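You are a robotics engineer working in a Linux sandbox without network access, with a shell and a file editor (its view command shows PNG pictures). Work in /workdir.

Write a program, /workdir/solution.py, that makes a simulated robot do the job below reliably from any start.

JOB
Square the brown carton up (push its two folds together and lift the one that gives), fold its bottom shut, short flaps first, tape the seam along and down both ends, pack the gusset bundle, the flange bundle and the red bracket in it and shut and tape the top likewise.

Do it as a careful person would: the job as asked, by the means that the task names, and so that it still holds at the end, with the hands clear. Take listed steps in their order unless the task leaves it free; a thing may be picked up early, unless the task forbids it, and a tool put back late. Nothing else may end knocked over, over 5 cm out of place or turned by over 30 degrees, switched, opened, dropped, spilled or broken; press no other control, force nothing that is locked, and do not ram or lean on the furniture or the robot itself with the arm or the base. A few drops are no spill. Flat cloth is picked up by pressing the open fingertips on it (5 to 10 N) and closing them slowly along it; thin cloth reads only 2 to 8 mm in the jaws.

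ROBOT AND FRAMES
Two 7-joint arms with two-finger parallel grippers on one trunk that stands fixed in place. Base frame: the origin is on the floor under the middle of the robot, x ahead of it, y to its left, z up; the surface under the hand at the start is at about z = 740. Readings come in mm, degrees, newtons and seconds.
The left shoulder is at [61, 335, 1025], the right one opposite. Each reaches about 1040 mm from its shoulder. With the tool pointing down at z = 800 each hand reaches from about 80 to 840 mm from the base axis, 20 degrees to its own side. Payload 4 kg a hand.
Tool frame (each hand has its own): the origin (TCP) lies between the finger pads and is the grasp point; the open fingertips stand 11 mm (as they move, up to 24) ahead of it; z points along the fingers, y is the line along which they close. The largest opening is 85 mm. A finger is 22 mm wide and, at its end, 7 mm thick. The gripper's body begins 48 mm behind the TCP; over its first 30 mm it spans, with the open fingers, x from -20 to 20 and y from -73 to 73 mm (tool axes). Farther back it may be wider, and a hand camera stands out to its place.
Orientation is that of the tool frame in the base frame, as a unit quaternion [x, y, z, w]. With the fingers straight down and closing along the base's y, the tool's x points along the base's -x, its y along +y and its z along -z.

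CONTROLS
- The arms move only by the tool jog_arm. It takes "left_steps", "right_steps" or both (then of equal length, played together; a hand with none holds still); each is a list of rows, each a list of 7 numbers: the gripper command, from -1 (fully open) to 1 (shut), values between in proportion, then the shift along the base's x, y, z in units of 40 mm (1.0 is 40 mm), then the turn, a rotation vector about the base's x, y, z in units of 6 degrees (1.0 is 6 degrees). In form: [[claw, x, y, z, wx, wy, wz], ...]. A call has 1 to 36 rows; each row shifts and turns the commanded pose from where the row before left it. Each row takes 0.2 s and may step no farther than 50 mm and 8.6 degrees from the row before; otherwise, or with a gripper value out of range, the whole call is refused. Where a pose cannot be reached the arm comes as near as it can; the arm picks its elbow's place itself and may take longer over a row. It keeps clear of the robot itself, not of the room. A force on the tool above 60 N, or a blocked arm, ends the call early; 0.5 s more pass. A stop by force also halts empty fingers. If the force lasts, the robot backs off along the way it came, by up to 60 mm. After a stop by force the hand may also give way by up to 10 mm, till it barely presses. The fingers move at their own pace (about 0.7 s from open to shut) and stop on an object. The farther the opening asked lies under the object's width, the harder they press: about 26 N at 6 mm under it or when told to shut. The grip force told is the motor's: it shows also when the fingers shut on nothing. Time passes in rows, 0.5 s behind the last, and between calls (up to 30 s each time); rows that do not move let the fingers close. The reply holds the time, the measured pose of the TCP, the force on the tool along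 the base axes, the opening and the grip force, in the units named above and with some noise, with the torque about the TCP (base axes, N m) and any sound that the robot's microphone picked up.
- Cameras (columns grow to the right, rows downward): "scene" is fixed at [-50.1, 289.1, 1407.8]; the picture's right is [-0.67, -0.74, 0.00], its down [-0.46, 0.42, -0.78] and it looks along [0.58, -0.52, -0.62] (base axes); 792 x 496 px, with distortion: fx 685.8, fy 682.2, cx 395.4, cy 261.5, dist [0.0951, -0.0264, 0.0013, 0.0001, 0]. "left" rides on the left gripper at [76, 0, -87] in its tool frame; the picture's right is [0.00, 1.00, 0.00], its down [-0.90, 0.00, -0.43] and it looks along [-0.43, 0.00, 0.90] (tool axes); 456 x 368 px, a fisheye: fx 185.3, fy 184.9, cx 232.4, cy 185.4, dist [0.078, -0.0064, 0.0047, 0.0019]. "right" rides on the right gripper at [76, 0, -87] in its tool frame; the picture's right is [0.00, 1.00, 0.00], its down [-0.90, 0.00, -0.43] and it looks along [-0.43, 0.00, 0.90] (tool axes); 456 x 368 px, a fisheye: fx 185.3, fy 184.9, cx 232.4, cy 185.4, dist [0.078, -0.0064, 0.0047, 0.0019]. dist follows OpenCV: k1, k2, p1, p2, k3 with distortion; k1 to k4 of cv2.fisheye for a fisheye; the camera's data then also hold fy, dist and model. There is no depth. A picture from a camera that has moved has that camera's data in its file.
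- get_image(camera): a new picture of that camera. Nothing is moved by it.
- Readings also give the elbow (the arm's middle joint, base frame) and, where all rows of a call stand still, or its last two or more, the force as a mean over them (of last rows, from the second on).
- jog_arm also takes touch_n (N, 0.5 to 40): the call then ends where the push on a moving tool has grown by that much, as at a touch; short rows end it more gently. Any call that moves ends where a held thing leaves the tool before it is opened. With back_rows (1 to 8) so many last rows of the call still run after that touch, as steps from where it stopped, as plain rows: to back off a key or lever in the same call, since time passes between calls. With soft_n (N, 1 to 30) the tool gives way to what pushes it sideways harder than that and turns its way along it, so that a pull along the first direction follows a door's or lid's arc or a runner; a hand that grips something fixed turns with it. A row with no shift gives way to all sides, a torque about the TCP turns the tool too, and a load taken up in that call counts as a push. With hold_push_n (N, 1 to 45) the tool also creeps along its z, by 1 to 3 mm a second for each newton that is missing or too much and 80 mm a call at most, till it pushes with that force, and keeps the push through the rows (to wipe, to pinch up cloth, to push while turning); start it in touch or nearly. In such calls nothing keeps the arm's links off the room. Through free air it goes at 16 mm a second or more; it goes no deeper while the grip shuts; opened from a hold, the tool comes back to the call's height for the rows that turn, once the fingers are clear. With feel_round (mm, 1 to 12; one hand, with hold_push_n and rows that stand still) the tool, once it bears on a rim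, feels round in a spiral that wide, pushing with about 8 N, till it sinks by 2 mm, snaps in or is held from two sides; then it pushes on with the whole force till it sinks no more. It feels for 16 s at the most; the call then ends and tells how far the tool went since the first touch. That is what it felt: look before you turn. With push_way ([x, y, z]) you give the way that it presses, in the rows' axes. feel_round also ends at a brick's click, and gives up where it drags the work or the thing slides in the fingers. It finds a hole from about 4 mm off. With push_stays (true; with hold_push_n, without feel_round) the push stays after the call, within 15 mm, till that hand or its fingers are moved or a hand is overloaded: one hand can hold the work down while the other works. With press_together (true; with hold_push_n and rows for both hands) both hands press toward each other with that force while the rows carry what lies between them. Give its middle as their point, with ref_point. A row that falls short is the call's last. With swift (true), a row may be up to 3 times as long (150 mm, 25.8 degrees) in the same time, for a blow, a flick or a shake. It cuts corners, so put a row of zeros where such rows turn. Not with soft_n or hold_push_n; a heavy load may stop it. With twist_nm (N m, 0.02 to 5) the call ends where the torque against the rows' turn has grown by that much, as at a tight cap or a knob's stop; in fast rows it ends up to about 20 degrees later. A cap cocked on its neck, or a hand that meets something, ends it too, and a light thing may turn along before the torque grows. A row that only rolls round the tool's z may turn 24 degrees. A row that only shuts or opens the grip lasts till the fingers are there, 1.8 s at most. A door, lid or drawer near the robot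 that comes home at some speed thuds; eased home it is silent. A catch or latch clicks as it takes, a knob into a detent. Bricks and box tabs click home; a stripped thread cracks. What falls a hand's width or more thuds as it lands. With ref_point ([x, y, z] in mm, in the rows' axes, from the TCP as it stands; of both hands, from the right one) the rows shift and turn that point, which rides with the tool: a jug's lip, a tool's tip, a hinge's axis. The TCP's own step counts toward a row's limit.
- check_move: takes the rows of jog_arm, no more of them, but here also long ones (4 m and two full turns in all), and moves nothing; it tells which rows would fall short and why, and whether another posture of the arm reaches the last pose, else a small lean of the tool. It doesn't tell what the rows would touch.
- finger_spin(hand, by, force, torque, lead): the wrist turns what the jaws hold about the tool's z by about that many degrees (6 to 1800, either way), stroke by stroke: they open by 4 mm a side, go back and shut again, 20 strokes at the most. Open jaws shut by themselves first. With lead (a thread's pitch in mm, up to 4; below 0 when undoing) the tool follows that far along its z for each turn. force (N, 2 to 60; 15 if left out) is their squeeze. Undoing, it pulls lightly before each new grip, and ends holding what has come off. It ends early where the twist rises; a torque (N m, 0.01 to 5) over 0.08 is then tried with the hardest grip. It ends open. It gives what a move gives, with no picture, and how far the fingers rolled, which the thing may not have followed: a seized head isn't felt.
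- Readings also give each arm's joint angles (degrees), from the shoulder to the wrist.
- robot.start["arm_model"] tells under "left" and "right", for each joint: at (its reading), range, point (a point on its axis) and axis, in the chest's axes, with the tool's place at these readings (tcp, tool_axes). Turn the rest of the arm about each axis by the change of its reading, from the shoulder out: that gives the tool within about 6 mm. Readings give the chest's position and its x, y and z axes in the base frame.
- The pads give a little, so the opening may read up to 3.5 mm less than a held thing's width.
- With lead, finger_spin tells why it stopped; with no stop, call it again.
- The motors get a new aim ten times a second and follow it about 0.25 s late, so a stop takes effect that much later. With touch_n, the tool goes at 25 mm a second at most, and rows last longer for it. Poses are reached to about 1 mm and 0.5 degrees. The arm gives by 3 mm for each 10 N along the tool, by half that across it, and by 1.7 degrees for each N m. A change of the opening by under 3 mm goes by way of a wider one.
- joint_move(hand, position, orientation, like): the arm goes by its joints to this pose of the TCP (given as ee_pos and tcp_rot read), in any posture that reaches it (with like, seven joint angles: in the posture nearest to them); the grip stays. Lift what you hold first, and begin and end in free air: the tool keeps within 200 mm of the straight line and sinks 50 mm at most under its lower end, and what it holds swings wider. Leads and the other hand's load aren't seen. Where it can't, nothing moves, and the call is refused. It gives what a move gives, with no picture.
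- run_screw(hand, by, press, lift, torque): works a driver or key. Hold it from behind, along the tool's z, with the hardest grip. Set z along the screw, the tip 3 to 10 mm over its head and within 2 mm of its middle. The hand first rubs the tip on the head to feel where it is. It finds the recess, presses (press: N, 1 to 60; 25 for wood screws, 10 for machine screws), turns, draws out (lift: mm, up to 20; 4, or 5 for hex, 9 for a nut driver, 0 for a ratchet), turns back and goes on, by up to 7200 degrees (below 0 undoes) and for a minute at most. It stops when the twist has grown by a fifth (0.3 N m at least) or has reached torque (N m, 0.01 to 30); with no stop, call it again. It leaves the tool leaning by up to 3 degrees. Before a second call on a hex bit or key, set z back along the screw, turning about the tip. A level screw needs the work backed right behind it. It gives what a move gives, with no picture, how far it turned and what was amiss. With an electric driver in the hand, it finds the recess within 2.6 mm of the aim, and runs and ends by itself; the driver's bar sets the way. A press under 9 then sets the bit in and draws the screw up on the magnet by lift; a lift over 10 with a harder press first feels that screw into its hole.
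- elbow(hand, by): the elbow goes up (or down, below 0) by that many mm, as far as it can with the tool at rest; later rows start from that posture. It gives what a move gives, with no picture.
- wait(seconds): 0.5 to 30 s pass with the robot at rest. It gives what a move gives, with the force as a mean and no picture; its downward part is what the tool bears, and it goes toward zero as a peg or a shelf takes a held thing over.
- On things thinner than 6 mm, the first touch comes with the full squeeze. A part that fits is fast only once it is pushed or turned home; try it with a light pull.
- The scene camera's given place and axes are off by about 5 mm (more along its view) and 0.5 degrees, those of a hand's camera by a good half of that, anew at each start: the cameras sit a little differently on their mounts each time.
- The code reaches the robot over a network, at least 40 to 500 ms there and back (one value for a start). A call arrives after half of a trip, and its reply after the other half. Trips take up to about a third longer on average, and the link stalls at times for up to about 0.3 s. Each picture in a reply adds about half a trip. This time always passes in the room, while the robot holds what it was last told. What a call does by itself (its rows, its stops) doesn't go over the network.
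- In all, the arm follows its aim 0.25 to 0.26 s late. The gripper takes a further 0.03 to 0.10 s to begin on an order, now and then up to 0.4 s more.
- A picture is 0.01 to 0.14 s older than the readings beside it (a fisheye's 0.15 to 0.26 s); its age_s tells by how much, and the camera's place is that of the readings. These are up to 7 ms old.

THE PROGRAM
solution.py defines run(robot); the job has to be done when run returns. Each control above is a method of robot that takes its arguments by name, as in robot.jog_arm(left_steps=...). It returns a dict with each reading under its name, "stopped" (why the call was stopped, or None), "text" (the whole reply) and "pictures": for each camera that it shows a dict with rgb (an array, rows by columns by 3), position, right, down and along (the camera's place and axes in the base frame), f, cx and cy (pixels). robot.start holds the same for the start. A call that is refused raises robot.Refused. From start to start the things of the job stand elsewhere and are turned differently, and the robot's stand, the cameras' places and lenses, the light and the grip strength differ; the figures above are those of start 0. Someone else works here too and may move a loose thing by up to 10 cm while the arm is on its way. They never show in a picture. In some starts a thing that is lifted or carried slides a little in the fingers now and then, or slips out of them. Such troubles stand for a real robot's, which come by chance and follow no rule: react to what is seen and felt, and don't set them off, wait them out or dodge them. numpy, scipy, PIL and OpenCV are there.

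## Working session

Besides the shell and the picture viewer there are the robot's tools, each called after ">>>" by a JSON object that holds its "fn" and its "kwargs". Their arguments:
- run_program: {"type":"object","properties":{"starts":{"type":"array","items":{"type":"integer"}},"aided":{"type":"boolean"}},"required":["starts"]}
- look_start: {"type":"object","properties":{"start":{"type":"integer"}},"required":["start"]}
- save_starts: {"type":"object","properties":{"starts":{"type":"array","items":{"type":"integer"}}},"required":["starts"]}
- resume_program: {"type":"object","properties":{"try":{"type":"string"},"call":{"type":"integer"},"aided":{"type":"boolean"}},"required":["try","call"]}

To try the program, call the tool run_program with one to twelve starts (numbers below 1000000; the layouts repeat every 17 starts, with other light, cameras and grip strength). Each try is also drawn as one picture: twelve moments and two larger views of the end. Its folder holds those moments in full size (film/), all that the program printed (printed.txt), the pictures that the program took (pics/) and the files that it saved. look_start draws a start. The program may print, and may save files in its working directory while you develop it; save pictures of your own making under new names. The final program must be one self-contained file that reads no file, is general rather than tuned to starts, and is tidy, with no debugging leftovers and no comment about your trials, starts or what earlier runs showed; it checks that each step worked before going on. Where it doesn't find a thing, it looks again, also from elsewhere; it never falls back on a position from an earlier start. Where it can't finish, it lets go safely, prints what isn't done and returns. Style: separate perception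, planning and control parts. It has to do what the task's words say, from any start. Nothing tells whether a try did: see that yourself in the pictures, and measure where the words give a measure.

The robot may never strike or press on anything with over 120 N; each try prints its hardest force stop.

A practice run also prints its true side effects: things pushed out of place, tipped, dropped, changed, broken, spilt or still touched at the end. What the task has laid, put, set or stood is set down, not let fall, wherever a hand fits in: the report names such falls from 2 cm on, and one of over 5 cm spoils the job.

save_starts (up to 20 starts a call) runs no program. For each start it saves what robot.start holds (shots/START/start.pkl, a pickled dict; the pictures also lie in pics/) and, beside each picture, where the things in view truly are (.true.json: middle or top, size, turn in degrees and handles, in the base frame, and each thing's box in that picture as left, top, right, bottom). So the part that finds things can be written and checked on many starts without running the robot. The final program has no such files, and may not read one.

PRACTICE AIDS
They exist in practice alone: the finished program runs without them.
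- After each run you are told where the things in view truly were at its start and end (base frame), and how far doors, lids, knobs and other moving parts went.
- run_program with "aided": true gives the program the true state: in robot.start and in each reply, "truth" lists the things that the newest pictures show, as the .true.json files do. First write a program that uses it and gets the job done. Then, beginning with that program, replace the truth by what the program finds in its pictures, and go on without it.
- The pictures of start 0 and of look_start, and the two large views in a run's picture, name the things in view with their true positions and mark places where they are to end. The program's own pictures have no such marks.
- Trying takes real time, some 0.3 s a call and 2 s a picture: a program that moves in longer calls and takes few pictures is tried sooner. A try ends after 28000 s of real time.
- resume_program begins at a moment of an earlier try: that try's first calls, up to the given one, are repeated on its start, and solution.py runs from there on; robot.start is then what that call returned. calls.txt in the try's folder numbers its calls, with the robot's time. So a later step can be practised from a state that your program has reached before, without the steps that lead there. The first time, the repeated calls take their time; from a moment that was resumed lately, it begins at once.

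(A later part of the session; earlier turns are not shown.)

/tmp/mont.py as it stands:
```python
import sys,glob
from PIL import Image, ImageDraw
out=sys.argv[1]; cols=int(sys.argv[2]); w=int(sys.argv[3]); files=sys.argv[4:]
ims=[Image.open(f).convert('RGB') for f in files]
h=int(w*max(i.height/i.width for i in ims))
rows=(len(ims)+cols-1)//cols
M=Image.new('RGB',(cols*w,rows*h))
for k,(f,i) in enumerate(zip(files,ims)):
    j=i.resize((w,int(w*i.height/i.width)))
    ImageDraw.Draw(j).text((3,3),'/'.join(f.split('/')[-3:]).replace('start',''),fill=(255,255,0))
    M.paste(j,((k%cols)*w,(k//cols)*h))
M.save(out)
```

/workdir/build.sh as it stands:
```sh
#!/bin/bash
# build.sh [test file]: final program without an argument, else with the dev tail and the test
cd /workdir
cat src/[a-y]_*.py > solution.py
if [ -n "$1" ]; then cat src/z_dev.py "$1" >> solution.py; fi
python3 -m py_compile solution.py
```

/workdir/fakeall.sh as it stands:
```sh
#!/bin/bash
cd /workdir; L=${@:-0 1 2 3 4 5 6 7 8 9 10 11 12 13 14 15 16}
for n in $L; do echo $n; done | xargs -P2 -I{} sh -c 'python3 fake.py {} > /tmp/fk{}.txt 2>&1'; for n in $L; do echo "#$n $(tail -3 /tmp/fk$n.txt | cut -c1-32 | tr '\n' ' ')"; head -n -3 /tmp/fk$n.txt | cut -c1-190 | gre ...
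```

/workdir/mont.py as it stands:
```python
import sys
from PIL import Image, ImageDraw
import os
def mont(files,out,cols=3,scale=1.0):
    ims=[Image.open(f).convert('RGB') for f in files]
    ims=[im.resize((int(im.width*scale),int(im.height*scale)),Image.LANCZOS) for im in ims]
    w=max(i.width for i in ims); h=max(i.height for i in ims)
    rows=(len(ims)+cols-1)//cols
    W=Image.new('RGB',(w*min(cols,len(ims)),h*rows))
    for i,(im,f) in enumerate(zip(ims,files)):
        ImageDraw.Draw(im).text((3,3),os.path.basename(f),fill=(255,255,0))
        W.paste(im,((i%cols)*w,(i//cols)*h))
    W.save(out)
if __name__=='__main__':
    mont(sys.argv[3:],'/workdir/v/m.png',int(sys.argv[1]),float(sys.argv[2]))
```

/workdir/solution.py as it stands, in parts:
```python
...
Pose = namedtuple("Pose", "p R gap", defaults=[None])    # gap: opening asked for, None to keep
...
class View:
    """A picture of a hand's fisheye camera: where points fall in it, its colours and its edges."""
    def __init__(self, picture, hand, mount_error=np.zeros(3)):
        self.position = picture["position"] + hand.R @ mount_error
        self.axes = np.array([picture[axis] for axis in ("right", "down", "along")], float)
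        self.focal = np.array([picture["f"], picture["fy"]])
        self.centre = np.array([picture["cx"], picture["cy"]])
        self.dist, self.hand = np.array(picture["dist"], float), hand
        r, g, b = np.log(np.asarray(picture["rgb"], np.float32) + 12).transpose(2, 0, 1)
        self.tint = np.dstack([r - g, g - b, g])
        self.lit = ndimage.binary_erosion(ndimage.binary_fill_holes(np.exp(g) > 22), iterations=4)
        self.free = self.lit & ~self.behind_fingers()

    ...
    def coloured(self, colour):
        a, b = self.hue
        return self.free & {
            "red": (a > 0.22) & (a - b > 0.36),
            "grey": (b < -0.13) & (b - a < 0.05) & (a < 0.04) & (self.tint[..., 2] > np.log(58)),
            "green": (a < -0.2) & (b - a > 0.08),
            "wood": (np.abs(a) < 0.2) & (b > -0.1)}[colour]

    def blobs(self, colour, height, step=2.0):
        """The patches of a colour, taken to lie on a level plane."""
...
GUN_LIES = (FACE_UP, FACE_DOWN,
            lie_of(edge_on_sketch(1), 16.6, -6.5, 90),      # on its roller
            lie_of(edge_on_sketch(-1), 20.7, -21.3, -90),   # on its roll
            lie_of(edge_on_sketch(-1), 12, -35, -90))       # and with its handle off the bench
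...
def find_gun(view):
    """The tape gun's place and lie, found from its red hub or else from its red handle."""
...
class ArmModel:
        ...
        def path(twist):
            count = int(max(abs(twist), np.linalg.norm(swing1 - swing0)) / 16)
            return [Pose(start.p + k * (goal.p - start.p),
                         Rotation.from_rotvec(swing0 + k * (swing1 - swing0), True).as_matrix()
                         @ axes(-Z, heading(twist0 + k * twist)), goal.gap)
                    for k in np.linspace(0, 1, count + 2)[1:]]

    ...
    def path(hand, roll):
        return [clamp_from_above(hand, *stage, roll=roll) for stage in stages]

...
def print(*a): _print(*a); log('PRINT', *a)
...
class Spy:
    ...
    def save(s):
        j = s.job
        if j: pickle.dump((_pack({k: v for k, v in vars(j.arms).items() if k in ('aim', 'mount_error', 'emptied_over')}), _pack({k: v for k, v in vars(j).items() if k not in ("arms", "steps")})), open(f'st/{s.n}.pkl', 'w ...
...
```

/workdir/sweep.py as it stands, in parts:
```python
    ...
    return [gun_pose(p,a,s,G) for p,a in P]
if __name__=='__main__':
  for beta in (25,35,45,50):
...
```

>>> {"fn": "resume_program", "kwargs": {"try": "064_start115", "call": 91, "aided": true}}

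```text
start 115: the program ran to its end; ended at 484 s after 67 calls; force stops 0; side effects: none; picture: runs/085_start115/film.png
truly, at the start (base frame, mm): brown carton middle [414.0, -178.0, 742.0], turned -90.0 degrees; gusset bundle middle [397.0, 185.0, 754.0], turned -137.0 degrees; brown carton inside top [372.0, -178.0, 818.0], turned -90.0 degrees; flange bundle middle [461.0, 115.0, 757.0], turned -137.0 degrees; red bracket middle [526.0, 45.0, 763.0], turned -137.0 degrees; green goods tray middle [461.0, 115.0, 745.0], turned -137.0 degrees; brown carton back top flap middle [501.0, -328.0, 751.0], turned to 0.0 degrees (shut 90.0, open 0.0); brown carton back wall middle [415.0, -328.0, 751.0], turned to 178.0 degrees (shut 90.0, open 0.0); brown carton front top flap middle [500.0, -178.0, 742.0], turned to 0.0 degrees (shut 90.0, open 0.0); brown carton back bottom flap middle [328.0, -328.0, 751.0], turned to 0.0 degrees (shut 90.0, open 0.0); brown carton left top flap middle [496.0, -143.0, 748.0], turned to 0.0 degrees (shut 90.0, open 0.0); brown carton left wall middle [414.0, -143.0, 748.0], turned to 2.0 degrees (shut 90.0, open 0.0); brown carton front bottom flap middle [328.0, -178.0, 742.0], turned to 0.0 degrees (shut 90.0, open 0.0); brown carton left bottom flap middle [331.0, -143.0, 748.0], turned to 0.0 degrees (shut 90.0, open 0.0); carton leaflet middle [782.0, -171.0, 873.0], turned -95.0 degrees; red tape gun middle [482.0, -627.0, 769.0], turned 21.0 degrees
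truly, at the end (base frame, mm): brown carton middle [300.0, -228.0, 864.0], turned -155.0 degrees; gusset bundle middle [397.0, 185.0, 754.0], turned -137.0 degrees; brown carton inside top [333.0, -297.0, 906.0], turned -155.0 degrees; flange bundle middle [461.0, 115.0, 757.0], turned -137.0 degrees; red bracket middle [526.0, 45.0, 763.0], turned -137.0 degrees; red tape gun middle [484.0, -629.0, 769.0], turned 20.0 degrees; black plug middle [543.0, -845.0, 749.0], turned -90.0 degrees; black hose middle [408.0, -895.0, 744.0]; brown carton back wall middle [360.0, -369.0, 864.0], turned to 92.6 degrees (shut 90.0, open 0.0); brown carton back top flap middle [360.0, -369.0, 778.0], turned to -0.3 degrees (shut 90.0, open 0.0); black plug middle [543.0, -945.0, 749.0], turned -90.0 degrees; green goods tray middle [461.0, 115.0, 745.0], turned -137.0 degrees; brown carton back bottom flap middle [347.0, -342.0, 935.0], turned to 52.8 degrees (shut 90.0, open 0.0); brown carton right bottom flap middle [264.0, -332.0, 904.0], turned to 96.7 degrees (shut 90.0, open 0.0); brown carton right wall middle [229.0, -346.0, 864.0], turned to 87.4 degrees (shut 90.0, open 0.0); brown carton right top flap middle [229.0, -346.0, 782.0], turned to -0.0 degrees (shut 90.0, open 0.0)
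truly, parts that move: brown carton back top flap turns from 90 (shut) to 0 (open) degrees: 0 at the start, -0.3 to 0 on the way, -0.3 at the end; brown carton back wall turns from 90 (shut) to 0 (open) degrees: 178 at the start, 92.6 to 178 on the way, 92.6 at the end; brown carton front top flap turns from 90 (shut) to 0 (open) degrees: 0 at the start, 0 to 1.4 on the way, 1.2 at the end; brown carton back bottom flap turns from 90 (shut) to 0 (open) degrees: 0 at the start, 0 to 53.3 on the way, 52.8 at the end; brown carton left top flap turns from 90 (shut) to 0 (open) degrees: 0 at the start, 0 to 1.4 on the way, 1.4 at the end; brown carton left wall turns from 90 (shut) to 0 (open) degrees: 2 at the start, 2 to 87.4 on the way, 87.4 at the end; brown carton front bottom flap turns from 90 (shut) to 0 (open) degrees: 0 at the start, 0 to 53.3 on the way, 53.3 at the end; brown carton left bottom flap turns from 90 (shut) to 0 (open) degrees: 0 at the start, 0 to 97.1 on the way, 97.1 at the end
```

```bash
cd /workdir; cat runs/085_start115/log.txt | sed 's/q\[[^]]*\]//g' | cut -c1-200 | grep "tip\|find_gun\|PRINT\|True\|False\|end"
```

```text
   @94 find_gun [[0.68, 0.56], [0.89, 0.88]] ('[616 -67 769] 237.5', 'lie', [3])  ERR [ -5   4 -20] -1.5 tilt 90
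   @98 find_gun_again [[0.94, 0.88]] ('[617 -64 769] 238.5', 'lie', [3])  ERR [ -7   3 -20] -0.5 tilt 90
   @115 find_gun_again [[0.91, 0.88]] ('[ 515 -633  769] 21.4', 'lie', [3])  ERR [-16   2 -20] 0.4 tilt 90
   @118 find_gun [[0.46], [0.95, 0.95]] ('[ 546 -621  769] 19.1', 'lie', [4])  ERR [ 17   2 -20] -1.9 tilt 90
[119] tip_gun_over<return_gun 402s | r [540 -625 1075] F[0.1 0.6 -0.4] g85/0  
   @@ tip {'centre': [531.0, -629.0, 789.0], 'yaw': 21.0, 'tilt': 90, 'handles': [[443.0, -662.0, 772.0]]} F [ 0.1  0.6 -0.4]
[120] tip_gun_over<return_gun 405s | r [542 -625 916] F[0. 0.3 0.1] g85/0  
   @@ tip {'centre': [531.0, -629.0, 789.0], 'yaw': 21.0, 'tilt': 90, 'handles': [[443.0, -662.0, 772.0]]} F [0.  0.3 0.1]
[121] tip_gun_over<return_gun 411s | r [574 -613 832] F[-0.2 0. 0.1] g85/0  
   @@ tip {'centre': [531.0, -629.0, 789.0], 'yaw': 21.0, 'tilt': 90, 'handles': [[443.0, -662.0, 772.0]]} F [-0.2  0.   0.1]
[122] tip_gun_over<return_gun 414s | r [574 -613 833] F[1. 0. 0.2] g54/20  
   @@ tip {'centre': [530.0, -628.0, 789.0], 'yaw': 21.0, 'tilt': 90, 'handles': [[443.0, -661.0, 772.0]]} F [1.  0.  0.2]
[123] tip_gun_over<return_gun 418s | r [578 -622 829] F[-0.4 0.4 -2.4] g54/19  
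   @@ tip {'centre': [527.0, -612.0, 793.0], 'yaw': 7.0, 'tilt': 56, 'handles': [[436.0, -634.0, 777.0]]} F [-0.4  0.4 -2.4]
[124] tip_gun_over<return_gun 421s | r [579 -622 830] F[0.7 -0.6 0.4] g85/0  
   @@ tip {'centre': [530.0, -620.0, 791.0], 'yaw': 4.0, 'tilt': 49, 'handles': [[438.0, -638.0, 776.0]]} F [ 0.7 -0.6  0.4]
[125] tip_gun_over<return_gun 425s | r [563 -666 882] F[0.2 -0.1 0.3] g85/0  
   @@ tip {'centre': [539.0, -704.0, 769.0], 'yaw': 4.0, 'tilt': 0, 'handles': [[447.0, -728.0, 769.0]]} F [ 0.2 -0.1  0.3]
   @129 find_gun [[0.99]] ('[ 544 -703  769] 3.8', 'lie', [0])  ERR [5 1 0] -0.2 tilt 0
   @133 find_gun_again [[0.99, 0.65]] ('[ 543 -700  769] 4.3', 'lie', [0])  ERR [4 3 0] 0.3 tilt 0
   @149 find_gun_again [[1.0, 0.66]] ('[ 486 -626  769] 20.3', 'lie', [0])  ERR [3 3 0] 0.3 tilt 0
True
   @@ end {'centre': [484.0, -629.0, 769.0], 'yaw': 20.0, 'tilt': 0, 'handles': [[402.0, -678.0, 769.0]]} F [-0.7  0.  -0.5]
```

>>> {"fn": "resume_program", "kwargs": {"try": "079_start205", "call": 198, "aided": true}}

```text
start 205: the program ran to its end; ended at 658 s after 49 calls; force stops 0; side effects: none; picture: runs/086_start205/film.png
truly, at the start (base frame, mm): gusset bundle middle [311.0, 7.0, 754.0], turned -89.0 degrees; brown carton inside top [323.0, -200.0, 818.0], turned -97.0 degrees; flange bundle middle [406.0, 8.0, 757.0], turned -89.0 degrees; red bracket middle [501.0, 9.0, 763.0], turned -89.0 degrees; green goods tray middle [406.0, 8.0, 745.0], turned -89.0 degrees; red tape gun middle [452.0, -542.0, 769.0], turned -12.0 degrees; brown carton back top flap middle [434.0, -364.0, 751.0], turned to 0.0 degrees (shut 90.0, open 0.0); brown carton right top flap middle [426.0, -398.0, 744.0], turned to -0.0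 degrees (shut 90.0, open 0.0); brown carton back wall middle [348.0, -354.0, 751.0], turned to 178.0 degrees (shut 90.0, open 0.0); brown carton right wall middle [344.0, -389.0, 744.0], turned to 2.0 degrees (shut 90.0, open 0.0); brown carton left wall middle [369.0, -170.0, 748.0], turned to 2.0 degrees (shut 90.0, open 0.0); brown carton left bottom flap middle [287.0, -160.0, 748.0], turned to 0.0 degrees (shut 90.0, open 0.0); brown carton left top flap middle [451.0, -179.0, 748.0], turned to 0.0 degrees (shut 90.0, open 0.0); brown carton right bottom flap middle [262.0, -379.0, 744.0], turned to -0.0 degrees (shut 90.0, open 0.0); brown carton back bottom flap middle [262.0, -344.0, 751.0], turned to 0.0 degrees (shut 90.0, open 0.0); brown carton front bottom flap middle [280.0, -195.0, 742.0], turned to 0.0 degrees (shut 90.0, open 0.0)
truly, at the end (base frame, mm): brown carton middle [377.0, -162.0, 864.0], turned -141.0 degrees; gusset bundle middle [311.0, 7.0, 754.0], turned -89.0 degrees; brown carton inside top [425.0, -222.0, 906.0], turned -141.0 degrees; flange bundle middle [406.0, 8.0, 757.0], turned -89.0 degrees; red bracket middle [501.0, 9.0, 763.0], turned -89.0 degrees; red tape gun middle [451.0, -545.0, 769.0], turned -13.0 degrees; brown carton right wall middle [338.0, -293.0, 864.0], turned to 89.5 degrees (shut 90.0, open 0.0); brown carton right top flap middle [338.0, -293.0, 782.0], turned to -0.0 degrees (shut 90.0, open 0.0); brown carton right bottom flap middle [368.0, -269.0, 903.0], turned to 97.2 degrees (shut 90.0, open 0.0); brown carton back wall middle [473.0, -282.0, 864.0], turned to 90.5 degrees (shut 90.0, open 0.0); brown carton back top flap middle [472.0, -282.0, 778.0], turned to 1.6 degrees (shut 90.0, open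 0.0); brown carton back bottom flap middle [449.0, -253.0, 912.0], turned to 90.7 degrees (shut 90.0, open 0.0); brown carton front bottom flap middle [401.0, -192.0, 912.0], turned to 90.7 degrees (shut 90.0, open 0.0); black plug middle [493.0, -845.0, 749.0], turned -90.0 degrees; green goods tray middle [406.0, 8.0, 745.0], turned -89.0 degrees; brown carton left bottom flap middle [482.0, -176.0, 904.0], turned to 97.1 degrees (shut 90.0, open 0.0)
truly, parts that move: brown carton back top flap turns from 90 (shut) to 0 (open) degrees: 0 at the start, 0 to 1.6 on the way, 1.6 at the end; brown carton right top flap turns from 90 (shut) to 0 (open) degrees: -0 at the start, -0 to -0 on the way, -0 at the end; brown carton back wall turns from 90 (shut) to 0 (open) degrees: 178 at the start, 90.5 to 178 on the way, 90.5 at the end; brown carton right wall turns from 90 (shut) to 0 (open) degrees: 2 at the start, 2 to 89.5 on the way, 89.5 at the end; brown carton left wall turns from 90 (shut) to 0 (open) degrees: 2 at the start, 2 to 89.5 on the way, 89.5 at the end; brown carton left bottom flap turns from 90 (shut) to 0 (open) degrees: 0 at the start, 0 to 97.1 on the way, 97.1 at the end; brown carton left top flap turns from 90 (shut) to 0 (open) degrees: 0 at the start, 0 to 0 on the way, -0 at the end; brown carton right bottom flap turns from 90 (shut) to 0 (open) degrees: -0 at the start, -0 to 97.2 on the way, 97.2 at the end
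```

```bash
cd /workdir; cat runs/086_start205/log.txt | sed 's/q\[[^]]*\]//g' | cut -c1-200 | grep "tip\|find_gun\|PRINT\|True\|False\|end"; sed -n 20,50p runs/079_start205/calls.txt | tr '\n' ';'; python3 /tmp/mont.py /tmp/s205.png 4 400 runs/079_start205/pics/{006_right,028_right,035_left,036_right,049_right,054_left,055_right,071_right}.png
```

```text
   @203 find_gun [[0.68], []] None 
   @205 find_gun [[0.73], []] None 
   @207 find_gun [[0.67], [0.92, 0.91]] ('[ 473 -564  769] 350.1', 'lie', [2]) 
[208] tip_gun_over<return_gun joint_move 588s | r [466 -561 1075] F[-0.3 0.2 0.2] g85/0  
[209] tip_gun_over<return_gun 589s | r [466 -561 1075] F[0.3 -0.9 0.4] g85/0  
   @@ tip {'centre': [477.0, -566.0, 786.0], 'yaw': -12.0, 'tilt': 90, 'handles': [[387.0, -548.0, 758.0]]} F [ 0.3 -0.9  0.4]
[210] tip_gun_over<return_gun 591s | r [465 -561 921] F[-0.5 -0.6 0.4] g85/0  
   @@ tip {'centre': [477.0, -566.0, 786.0], 'yaw': -12.0, 'tilt': 90, 'handles': [[387.0, -548.0, 758.0]]} F [-0.5 -0.6  0.4]
[211] tip_gun_over<return_gun 596s | r [501 -567 838] F[-0.2 0.9 0. ] g85/0  
   @@ tip {'centre': [477.0, -566.0, 786.0], 'yaw': -12.0, 'tilt': 90, 'handles': [[387.0, -548.0, 758.0]]} F [-0.2  0.9  0. ]
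[212] tip_gun_over<return_gun 598s | r [501 -567 839] F[0.5 -0.2 0.6] g50/34  
   @@ tip {'centre': [477.0, -563.0, 786.0], 'yaw': -10.0, 'tilt': 90, 'handles': [[388.0, -546.0, 758.0]]} F [ 0.5 -0.2  0.6]
[213] tip_gun_over<return_gun 602s | r [503 -558 835] F[1. -0.3 -4.5] g50/34  
   @@ tip {'centre': [473.0, -583.0, 792.0], 'yaw': -6.0, 'tilt': 55, 'handles': [[381.0, -583.0, 770.0]]} F [ 1.  -0.3 -4.5]
[214] tip_gun_over<return_gun 605s | r [504 -558 835] F[0.7 1.2 0.7] g86/0  
   @@ tip {'centre': [475.0, -572.0, 787.0], 'yaw': -5.0, 'tilt': 48, 'handles': [[383.0, -576.0, 765.0]]} F [0.7 1.2 0.7]
[215] tip_gun_over<return_gun 608s | r [482 -517 887] F[0.6 0.2 0.3] g86/0  
   @@ tip {'centre': [478.0, -561.0, 769.0], 'yaw': 3.0, 'tilt': 0, 'handles': [[386.0, -583.0, 769.0]]} F [0.6 0.2 0.3]
   @219 find_gun [[0.98]] ('[ 477 -558  769] 2.5', 'lie', [0])  ERR [-1  3  0] -0.5 tilt 0
   @223 find_gun_again [[1.0, 0.68]] ('[ 476 -561  769] 2.6', 'lie', [0])  ERR [-2  0  0] -0.4 tilt 0
   @238 find_gun_again [[1.0, 0.69]] ('[ 449 -544  769] -12.8', 'lie', [0])  ERR [-2  1  0] 0.2 tilt 0
True
   @@ end {'centre': [451.0, -545.0, 769.0], 'yaw': -13.0, 'tilt': 0, 'handles': [[356.0, -541.0, 769.0]]} F [-0.2 -0.6  0.2]
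20 74.3 s joint_move;21 77.6 s jog_arm;22 79.7 s jog_arm;23 79.8 s get_image;24 80.1 s get_image;25 84.0 s jog_arm;26 90.0 s jog_arm;27 92.2 s jog_arm;28 93.6 s jog_arm;29 95.7 s jog_arm;30 97.5 s jog_arm;31 99.0 s jog_arm;32 100.3 s jog_arm;33 105.5 s jog_arm;34 105.7 s get_image;35 114.5 s joint_move;36 117.8 s jog_arm;37 119.8 s jog_arm;38 120.0 s get_image;39 120.3 s get_image;40 123.7 s jog_arm;41 129.8 s jog_arm;42 132.1 s jog_arm;43 140.1 s jog_arm;44 142.6 s jog_arm;45 144.7 s jog_arm;46 146.6 s jog_arm;47 147.8 s jog_arm;48 155.9 s jog_arm;49 157.8 s jog_arm;50 158.0 s get_image;
```

View /tmp/s205.png

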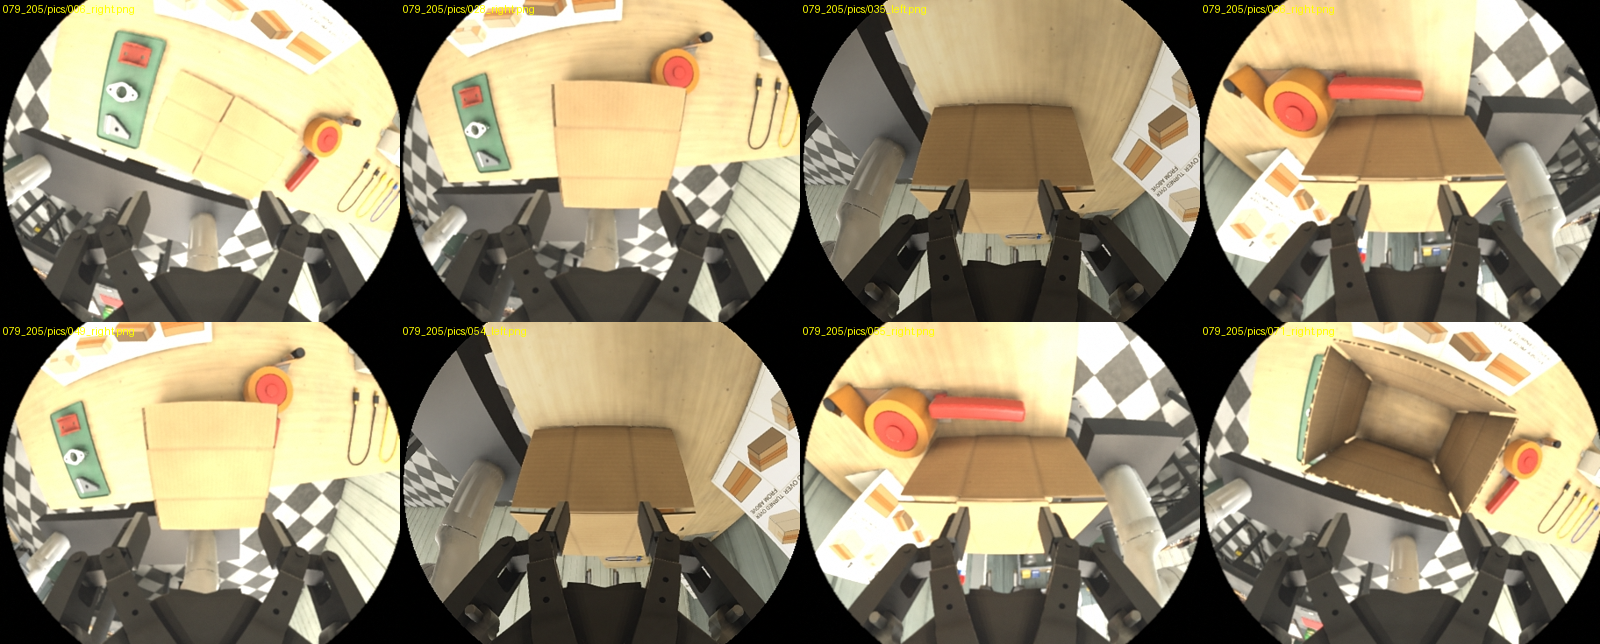

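```bash
cd /workdir; ./build.sh; cat runs/079_start205/pics/204_right.json | head -c 700; cat > /tmp/ovx.py <<'E'
import sys, pickle, json, glob; sys.path.insert(0,'/workdir')
from solution import *
from PIL import Image
def load(f):
    d=json.load(open(f.replace('.png','.json'))); d['rgb']=np.array(Image.open(f).convert('RGB'))
    for k in ('position','right','down','along'): d[k]=np.array(d[k],float)
    C=np.array([[0,1,0],[-.9,0,-.43],[-.43,0,.9]]); C/=np.linalg.norm(C,axis=1)[:,None]
    R=np.array([d['right'],d['down'],d['along']]).T@C
    d.setdefault('f',d.get('fx'))
    return View(d,Pose(d['position']-R@[76,0,-87],R,85.))
if __name__=='__main__':
    ims=[]
    for n in (204,208,213,243,245,257):
        v=load(f'/workdir/runs/079_start205/pics/{n}_right.png')
        m=np.zeros(v.lit.shape+(3,),np.uint8)
        for c,col in (('wood',(150,120,60)),('green',(0,200,0)),('grey',(200,200,200)),('red',(255,0,0))): m[v.coloured(c)]=col
        ims.append(m); r=find_gun(v)
        print(n,[(round(b.area),round(b.tray,2),round(b.bench,2)) for b in v.blobs('red',769)], r and (r[0].origin.round(),[i for i,l in enumerate(GUN_LIES) if l is r[1]]))
    Image.fromarray(np.vstack([np.hstack(ims[:3]),np.hstack(ims[3:])])).save('/tmp/ovx.png')
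E
python3 /tmp/ovx.py
```

```text
{"position": [474.8, -529.2, 1161.3], "right": [-0.4212, -0.907, -0.0033], "down": [-0.8195, 0.3789, 0.4299], "along": [-0.3886, 0.1837, -0.9029], "f": 185.3, "cx": 232.4, "cy": 185.4, "fy": 184.9, "dist": [0.078, -0.0064, 0.0047, 0.0019], "model": "fisheye", "age_s": 0.238}204 [(1078, np.float64(0.0), np.float64(0.74))] None
208 [(2374, np.float64(0.0), np.float64(0.64)), (2660, np.float64(0.0), np.float64(0.61))] None
213 [(2228, np.float64(0.0), np.float64(0.69))] None
243 [(336, np.float64(0.0), np.float64(0.59))] None
245 [(304, np.float64(0.0), np.float64(0.72)), (3608, np.float64(0.0), np.float64(0.89))] None
257 [(496, np.float64(0.0), np.float64(0.54))] None
```

View /tmp/ovx.png

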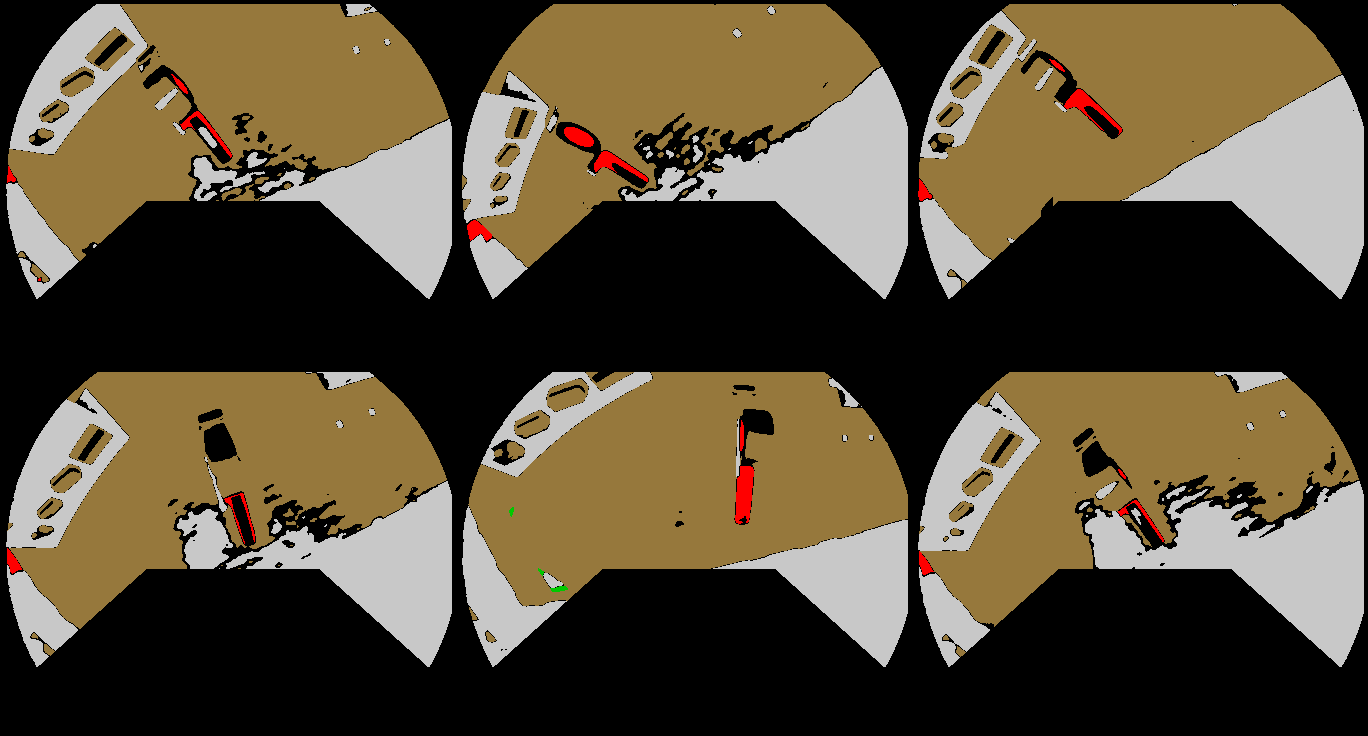

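```bash
cd /workdir; ./build.sh t.py && timeout 400 ./fakeall.sh 0 1 2>&1 | tail -5; ./build.sh; rm -rf /tmp/src_087; cp -r src /tmp/src_087; md5sum solution.py; wc -l solution.py; awk 'length>100' solution.py | wc -l; grep -n -i "truth\|debug\|pickle\|open(\|way_to_tip" solution.py; python3 -m pyflakes solution.py 2>&1 | head; diff /tmp/solution_079.py solution.py
```

```text
[138] put_gun_down<tape 387s | r [360 -454 878] q[-56 12 -41 140 48 15 -55] !! right J4 limit
[350] put_gun_down<tape 893s | r [360 -454 878] q[-56 12 -41 140 48 15 -55] !! right J4 limit
[365] 925s | l [509 -107 1075] F[0. 0. 20.] g85/0 q[25 44 -4
#1 16 The carton is packed, shut and t cpu 14 
[363] 901s | l [509 -107 1075] F[0. 0. 20.] g85/0 q[26 44 -4
935d8c53602179a469aece9912c0afe4  solution.py
1948 solution.py
0
python3.13: No module named pyflakes
1024,1025c1024,1028
< def way_to_tip_gun(place, lie):
<     """Shut fingertips push against the top of the roll of a gun that stands on its edge."""
---
> def tipping_gun(place, lie, slant):
>     """The hand behind the roll of a gun that stands on its edge, on it, tilting it, and off it.
> 
>     A push would only slide it. The camera keeps to the handle's side, clear of a raised roller.
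>     """
1027,1030c1030,1034
<     top = place.origin + place.R @ lie.p + R @ [*ROLL_MIDDLE, 0] + 36 * Z
<     hand = axes(-Z, heading(nearest_turn(place.yaw, 0, 180)))
<     return [placed(top + out * R[:, 2] + up * Z, hand, [0, 0, 24], 0)
<             for out, up in ((50, 70), (50, 0), (-15, 0))]
---
>     top = place.origin + place.R @ lie.p + R @ [*ROLL_MIDDLE, -2] + 22 * Z
>     hand = axes(place.along * sin(slant) - Z * cos(slant), -place.along)
>     return [placed(top + up * Z, rot(np.cross(R[:, 2], Z), tilt) @ hand, [0, 0, 18 + back], gap)
>             for up, tilt, back, gap in ((0, 0, 90, FULL_GAP), (0, 0, 0, FULL_GAP), (5, 17, 0, 0),
>                                         (0, 35, 0, 0), (0, 35, 70, FULL_GAP))]
1604c1608
<         for _ in range(4):
---
>         for _ in range(5):
1643,1646c1647,1656
<         _, beside, pushed = way = way_to_tip_gun(place, lie)
<         self.arms.prepare({"right": way})
<         self.arms.descend({"right": beside})
<         self.arms.move({"right": pushed}, touch_n=9)
---
>         """Tilt the gun that stands on its edge past its balance, and let it settle face up."""
>         arms, tipping = self.arms, partial(tipping_gun, place, lie)
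>         way = tipping(arms.model["right"].easiest(tipping, (24, 30, 36, 18), 10))
>         _, on_roll, *tilting, off_roll = way
>         arms.prepare({"right": way})
>         arms.descend({"right": on_roll})
>         arms.grip("right", 0)
>         arms.move({"right": tilting}, turn=15)
>         arms.grip("right", FULL_GAP)
>         arms.move({"right": off_roll}, speed=40)
```

>>> {"fn": "run_program", "kwargs": {"starts": [212,213,214,215,216,217,218,219,220,221,222,223], "aided": false}}

```text
start 212: the program ran to its end; ended at 982 s after 373 calls; force stops 0; side effects: none; picture: runs/087_start212/film.png
truly, at the start (base frame, mm): brown carton middle [501.0, -230.0, 742.0], turned -95.0 degrees; gusset bundle middle [507.0, 219.0, 754.0], turned -172.0 degrees; brown carton inside top [459.0, -226.0, 818.0], turned -95.0 degrees; flange bundle middle [521.0, 125.0, 757.0], turned -172.0 degrees; red bracket middle [534.0, 31.0, 763.0], turned -172.0 degrees; brown carton left wall middle [504.0, -195.0, 748.0], turned to 2.0 degrees (shut 90.0, open 0.0); green goods tray middle [521.0, 125.0, 745.0], turned -172.0 degrees; brown carton left bottom flap middle [422.0, -187.0, 748.0], turned to 0.0 degrees (shut 90.0, open 0.0); brown carton front bottom flap middle [415.0, -222.0, 742.0], turned to 0.0 degrees (shut 90.0, open 0.0); brown carton back wall middle [488.0, -379.0, 751.0], turned to 178.0 degrees (shut 90.0, open 0.0); brown carton left top flap middle [586.0, -202.0, 748.0], turned to 0.0 degrees (shut 90.0, open 0.0); brown carton front top flap middle [587.0, -237.0, 742.0], turned to 0.0 degrees (shut 90.0, open 0.0); brown carton back bottom flap middle [402.0, -371.0, 751.0], turned to 0.0 degrees (shut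 90.0, open 0.0); brown carton back top flap middle [574.0, -386.0, 751.0], turned to 0.0 degrees (shut 90.0, open 0.0); brown carton right wall middle [484.0, -414.0, 744.0], turned to 2.0 degrees (shut 90.0, open 0.0); brown carton right bottom flap middle [402.0, -407.0, 744.0], turned to -0.0 degrees (shut 90.0, open 0.0)
truly, at the end (base frame, mm): brown carton middle [477.0, -279.0, 790.0], turned -141.0 degrees; brown carton left top flap middle [485.0, -174.0, 834.0], turned to 90.0 degrees (shut 90.0, open 0.0); brown carton right top flap middle [370.0, -267.0, 834.0], turned to 90.0 degrees (shut 90.0, open 0.0); brown carton back top flap middle [401.0, -192.0, 838.0], turned to 90.3 degrees (shut 90.0, open 0.0); brown carton front top flap middle [453.0, -250.0, 838.0], turned to 90.3 degrees (shut 90.0, open 0.0); brown carton left wall middle [514.0, -150.0, 790.0], turned to 88.7 degrees (shut 90.0, open 0.0); brown carton right wall middle [340.0, -291.0, 790.0], turned to 88.7 degrees (shut 90.0, open 0.0); brown carton back wall middle [377.0, -162.0, 790.0], turned to 91.3 degrees (shut 90.0, open 0.0); green goods tray middle [521.0, 125.0, 745.0], turned -172.0 degrees; carton leaflet middle [806.0, -333.0, 873.0], turned -85.0 degrees
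truly, parts that move: brown carton left wall turns from 90 (shut) to 0 (open) degrees: 2 at the start, 2 to 135 on the way, 88.7 at the end; brown carton left bottom flap turns from 90 (shut) to 0 (open) degrees: 0 at the start, 0 to 159.8 on the way, 89.7 at the end; brown carton front bottom flap turns from 90 (shut) to 0 (open) degrees: 0 at the start, 0 to 90.8 on the way, 90 at the end; brown carton back wall turns from 90 (shut) to 0 (open) degrees: 178 at the start, 45 to 178 on the way, 91.3 at the end; brown carton left top flap turns from 90 (shut) to 0 (open) degrees: 0 at the start, 0 to 142.3 on the way, 90 at the end; brown carton front top flap turns from 90 (shut) to 0 (open) degrees: 0 at the start, -1.5 to 90.3 on the way, 90.3 at the end; brown carton back bottom flap turns from 90 (shut) to 0 (open) degrees: 0 at the start, 0 to 90.8 on the way, 90 at the end; brown carton back top flap turns from 90 (shut) to 0 (open) degrees: 0 at the start, 0 to 90.3 on the way, 90.3 at the end
The carton is packed, shut and taped.

start 213: the program ran to its end; ended at 1093 s after 386 calls; force stops 0; side effects: none; picture: runs/087_start213/film.png
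truly, at the start (base frame, mm): brown carton middle [435.0, -123.0, 742.0], turned -110.0 degrees; gusset bundle middle [365.0, 288.0, 754.0], turned -141.0 degrees; brown carton inside top [395.0, -109.0, 818.0], turned -110.0 degrees; flange bundle middle [424.0, 214.0, 757.0], turned -141.0 degrees; red bracket middle [484.0, 141.0, 763.0], turned -141.0 degrees; brown carton back top flap middle [465.0, -293.0, 751.0], turned to 0.0 degrees (shut 90.0, open 0.0); brown carton back wall middle [384.0, -264.0, 751.0], turned to 178.0 degrees (shut 90.0, open 0.0); green goods tray middle [424.0, 214.0, 745.0], turned -141.0 degrees; brown carton front top flap middle [516.0, -152.0, 742.0], turned to 0.0 degrees (shut 90.0, open 0.0); brown carton left top flap middle [524.0, -118.0, 748.0], turned to 0.0 degrees (shut 90.0, open 0.0); brown carton left wall middle [446.0, -90.0, 748.0], turned to 2.0 degrees (shut 90.0, open 0.0); brown carton back bottom flap middle [303.0, -235.0, 751.0], turned to 0.0 degrees (shut 90.0, open 0.0); brown carton front bottom flap middle [353.0, -94.0, 742.0], turned to 0.0 degrees (shut 90.0, open 0.0); brown carton left bottom flap middle [369.0, -62.0, 748.0], turned to 0.0 degrees (shut 90.0, open 0.0); red tape gun middle [524.0, -493.0, 769.0], turned -19.0 degrees; carton leaflet middle [797.0, -21.0, 873.0], turned -84.0 degrees
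truly, at the end (base frame, mm): brown carton middle [475.0, -279.0, 790.0], turned -141.0 degrees; brown carton right top flap middle [369.0, -266.0, 834.0], turned to 90.0 degrees (shut 90.0, open 0.0); brown carton left top flap middle [483.0, -172.0, 834.0], turned to 90.0 degrees (shut 90.0, open 0.0); brown carton back top flap middle [401.0, -189.0, 838.0], turned to 90.3 degrees (shut 90.0, open 0.0); brown carton front top flap middle [450.0, -249.0, 838.0], turned to 90.3 degrees (shut 90.0, open 0.0); brown carton right wall middle [339.0, -290.0, 790.0], turned to 90.0 degrees (shut 90.0, open 0.0); brown carton left wall middle [512.0, -148.0, 790.0], turned to 90.0 degrees (shut 90.0, open 0.0); brown carton back wall middle [377.0, -160.0, 790.0], turned to 90.0 degrees (shut 90.0, open 0.0); carton leaflet middle [797.0, -21.0, 873.0], turned -84.0 degrees; red tape gun middle [512.0, -492.0, 769.0], turned -19.0 degrees
truly, parts that move: brown carton back top flap turns from 90 (shut) to 0 (open) degrees: 0 at the start, -0.8 to 90.3 on the way, 90.3 at the end; brown carton back wall turns from 90 (shut) to 0 (open) degrees: 178 at the start, 45 to 178 on the way, 90 at the end; brown carton front top flap turns from 90 (shut) to 0 (open) degrees: 0 at the start, -2.1 to 90.3 on the way, 90.3 at the end; brown carton left top flap turns from 90 (shut) to 0 (open) degrees: 0 at the start, 0 to 142.4 on the way, 90 at the end; brown carton left wall turns from 90 (shut) to 0 (open) degrees: 2 at the start, 2 to 135 on the way, 90 at the end; brown carton back bottom flap turns from 90 (shut) to 0 (open) degrees: 0 at the start, 0 to 90.7 on the way, 90 at the end; brown carton front bottom flap turns from 90 (shut) to 0 (open) degrees: 0 at the start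, 0 to 90.7 on the way, 90 at the end; brown carton left bottom flap turns from 90 (shut) to 0 (open) degrees: 0 at the start, 0 to 155 on the way, 89.7 at the end
The carton is packed, shut and taped.

start 214: the program ran to its end; ended at 1083 s after 376 calls; force stops 0; side effects: none; picture: runs/087_start214/film.png
truly, at the start (base frame, mm): gusset bundle middle [661.0, 127.0, 754.0], turned 86.0 degrees; brown carton inside top [417.0, -104.0, 818.0], turned -76.0 degrees; flange bundle middle [567.0, 133.0, 757.0], turned 86.0 degrees; red bracket middle [472.0, 140.0, 763.0], turned 86.0 degrees; brown carton back wall middle [494.0, -240.0, 751.0], turned to 178.0 degrees (shut 90.0, open 0.0); brown carton right wall middle [502.0, -274.0, 744.0], turned to 2.0 degrees (shut 90.0, open 0.0); brown carton back bottom flap middle [410.0, -260.0, 751.0], turned to 0.0 degrees (shut 90.0, open 0.0); brown carton back top flap middle [578.0, -219.0, 751.0], turned to 0.0 degrees (shut 90.0, open 0.0); brown carton right bottom flap middle [422.0, -293.0, 744.0], turned to -0.0 degrees (shut 90.0, open 0.0); brown carton right top flap middle [582.0, -254.0, 744.0], turned to -0.0 degrees (shut 90.0, open 0.0); green goods tray middle [567.0, 133.0, 745.0], turned 86.0 degrees; carton leaflet middle [754.0, -243.0, 873.0], turned -85.0 degrees; brown carton front bottom flap middle [374.0, -115.0, 742.0], turned to 0.0 degrees (shut 90.0, open 0.0); brown carton left wall middle [450.0, -60.0, 748.0], turned to 2.0 degrees (shut 90.0, open 0.0); brown carton front top flap middle [542.0, -73.0, 742.0], turned to 0.0 degrees (shut 90.0, open 0.0); brown carton left bottom flap middle [369.0, -80.0, 748.0], turned to 0.0 degrees (shut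 90.0, open 0.0)
truly, at the end (base frame, mm): brown carton middle [476.0, -279.0, 790.0], turned -141.0 degrees; brown carton left top flap middle [484.0, -172.0, 834.0], turned to 90.0 degrees (shut 90.0, open 0.0); brown carton right top flap middle [370.0, -266.0, 834.0], turned to 90.0 degrees (shut 90.0, open 0.0); brown carton back top flap middle [403.0, -189.0, 838.0], turned to 90.3 degrees (shut 90.0, open 0.0); brown carton front top flap middle [452.0, -249.0, 838.0], turned to 90.3 degrees (shut 90.0, open 0.0); brown carton left wall middle [514.0, -148.0, 790.0], turned to 89.9 degrees (shut 90.0, open 0.0); brown carton right wall middle [341.0, -290.0, 790.0], turned to 89.9 degrees (shut 90.0, open 0.0); brown carton back wall middle [379.0, -160.0, 790.0], turned to 90.1 degrees (shut 90.0, open 0.0); carton leaflet middle [754.0, -243.0, 873.0], turned -85.0 degrees; red tape gun middle [436.0, -494.0, 769.0], turned 13.0 degrees; green goods tray middle [567.0, 133.0, 745.0], turned 86.0 degrees
truly, parts that move: brown carton back wall turns from 90 (shut) to 0 (open) degrees: 178 at the start, 45 to 178 on the way, 90.1 at the end; brown carton right wall turns from 90 (shut) to 0 (open) degrees: 2 at the start, 2 to 135 on the way, 89.9 at the end; brown carton back bottom flap turns from 90 (shut) to 0 (open) degrees: 0 at the start, 0 to 90.8 on the way, 90 at the end; brown carton back top flap turns from 90 (shut) to 0 (open) degrees: 0 at the start, 0 to 90.3 on the way, 90.3 at the end; brown carton right bottom flap turns from 90 (shut) to 0 (open) degrees: -0 at the start, -0 to 158.9 on the way, 89.7 at the end; brown carton right top flap turns from 90 (shut) to 0 (open) degrees: -0 at the start, -0 to 143.1 on the way, 90 at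 the end; brown carton front bottom flap turns from 90 (shut) to 0 (open) degrees: 0 at the start, 0 to 90.7 on the way, 90 at the end; brown carton left wall turns from 90 (shut) to 0 (open) degrees: 2 at the start, 2 to 135 on the way, 89.9 at the end
The carton is packed, shut and taped.

start 215: the program ran to its end; ended at 1081 s after 384 calls; force stops 0; side effects: none; picture: runs/087_start215/film.png
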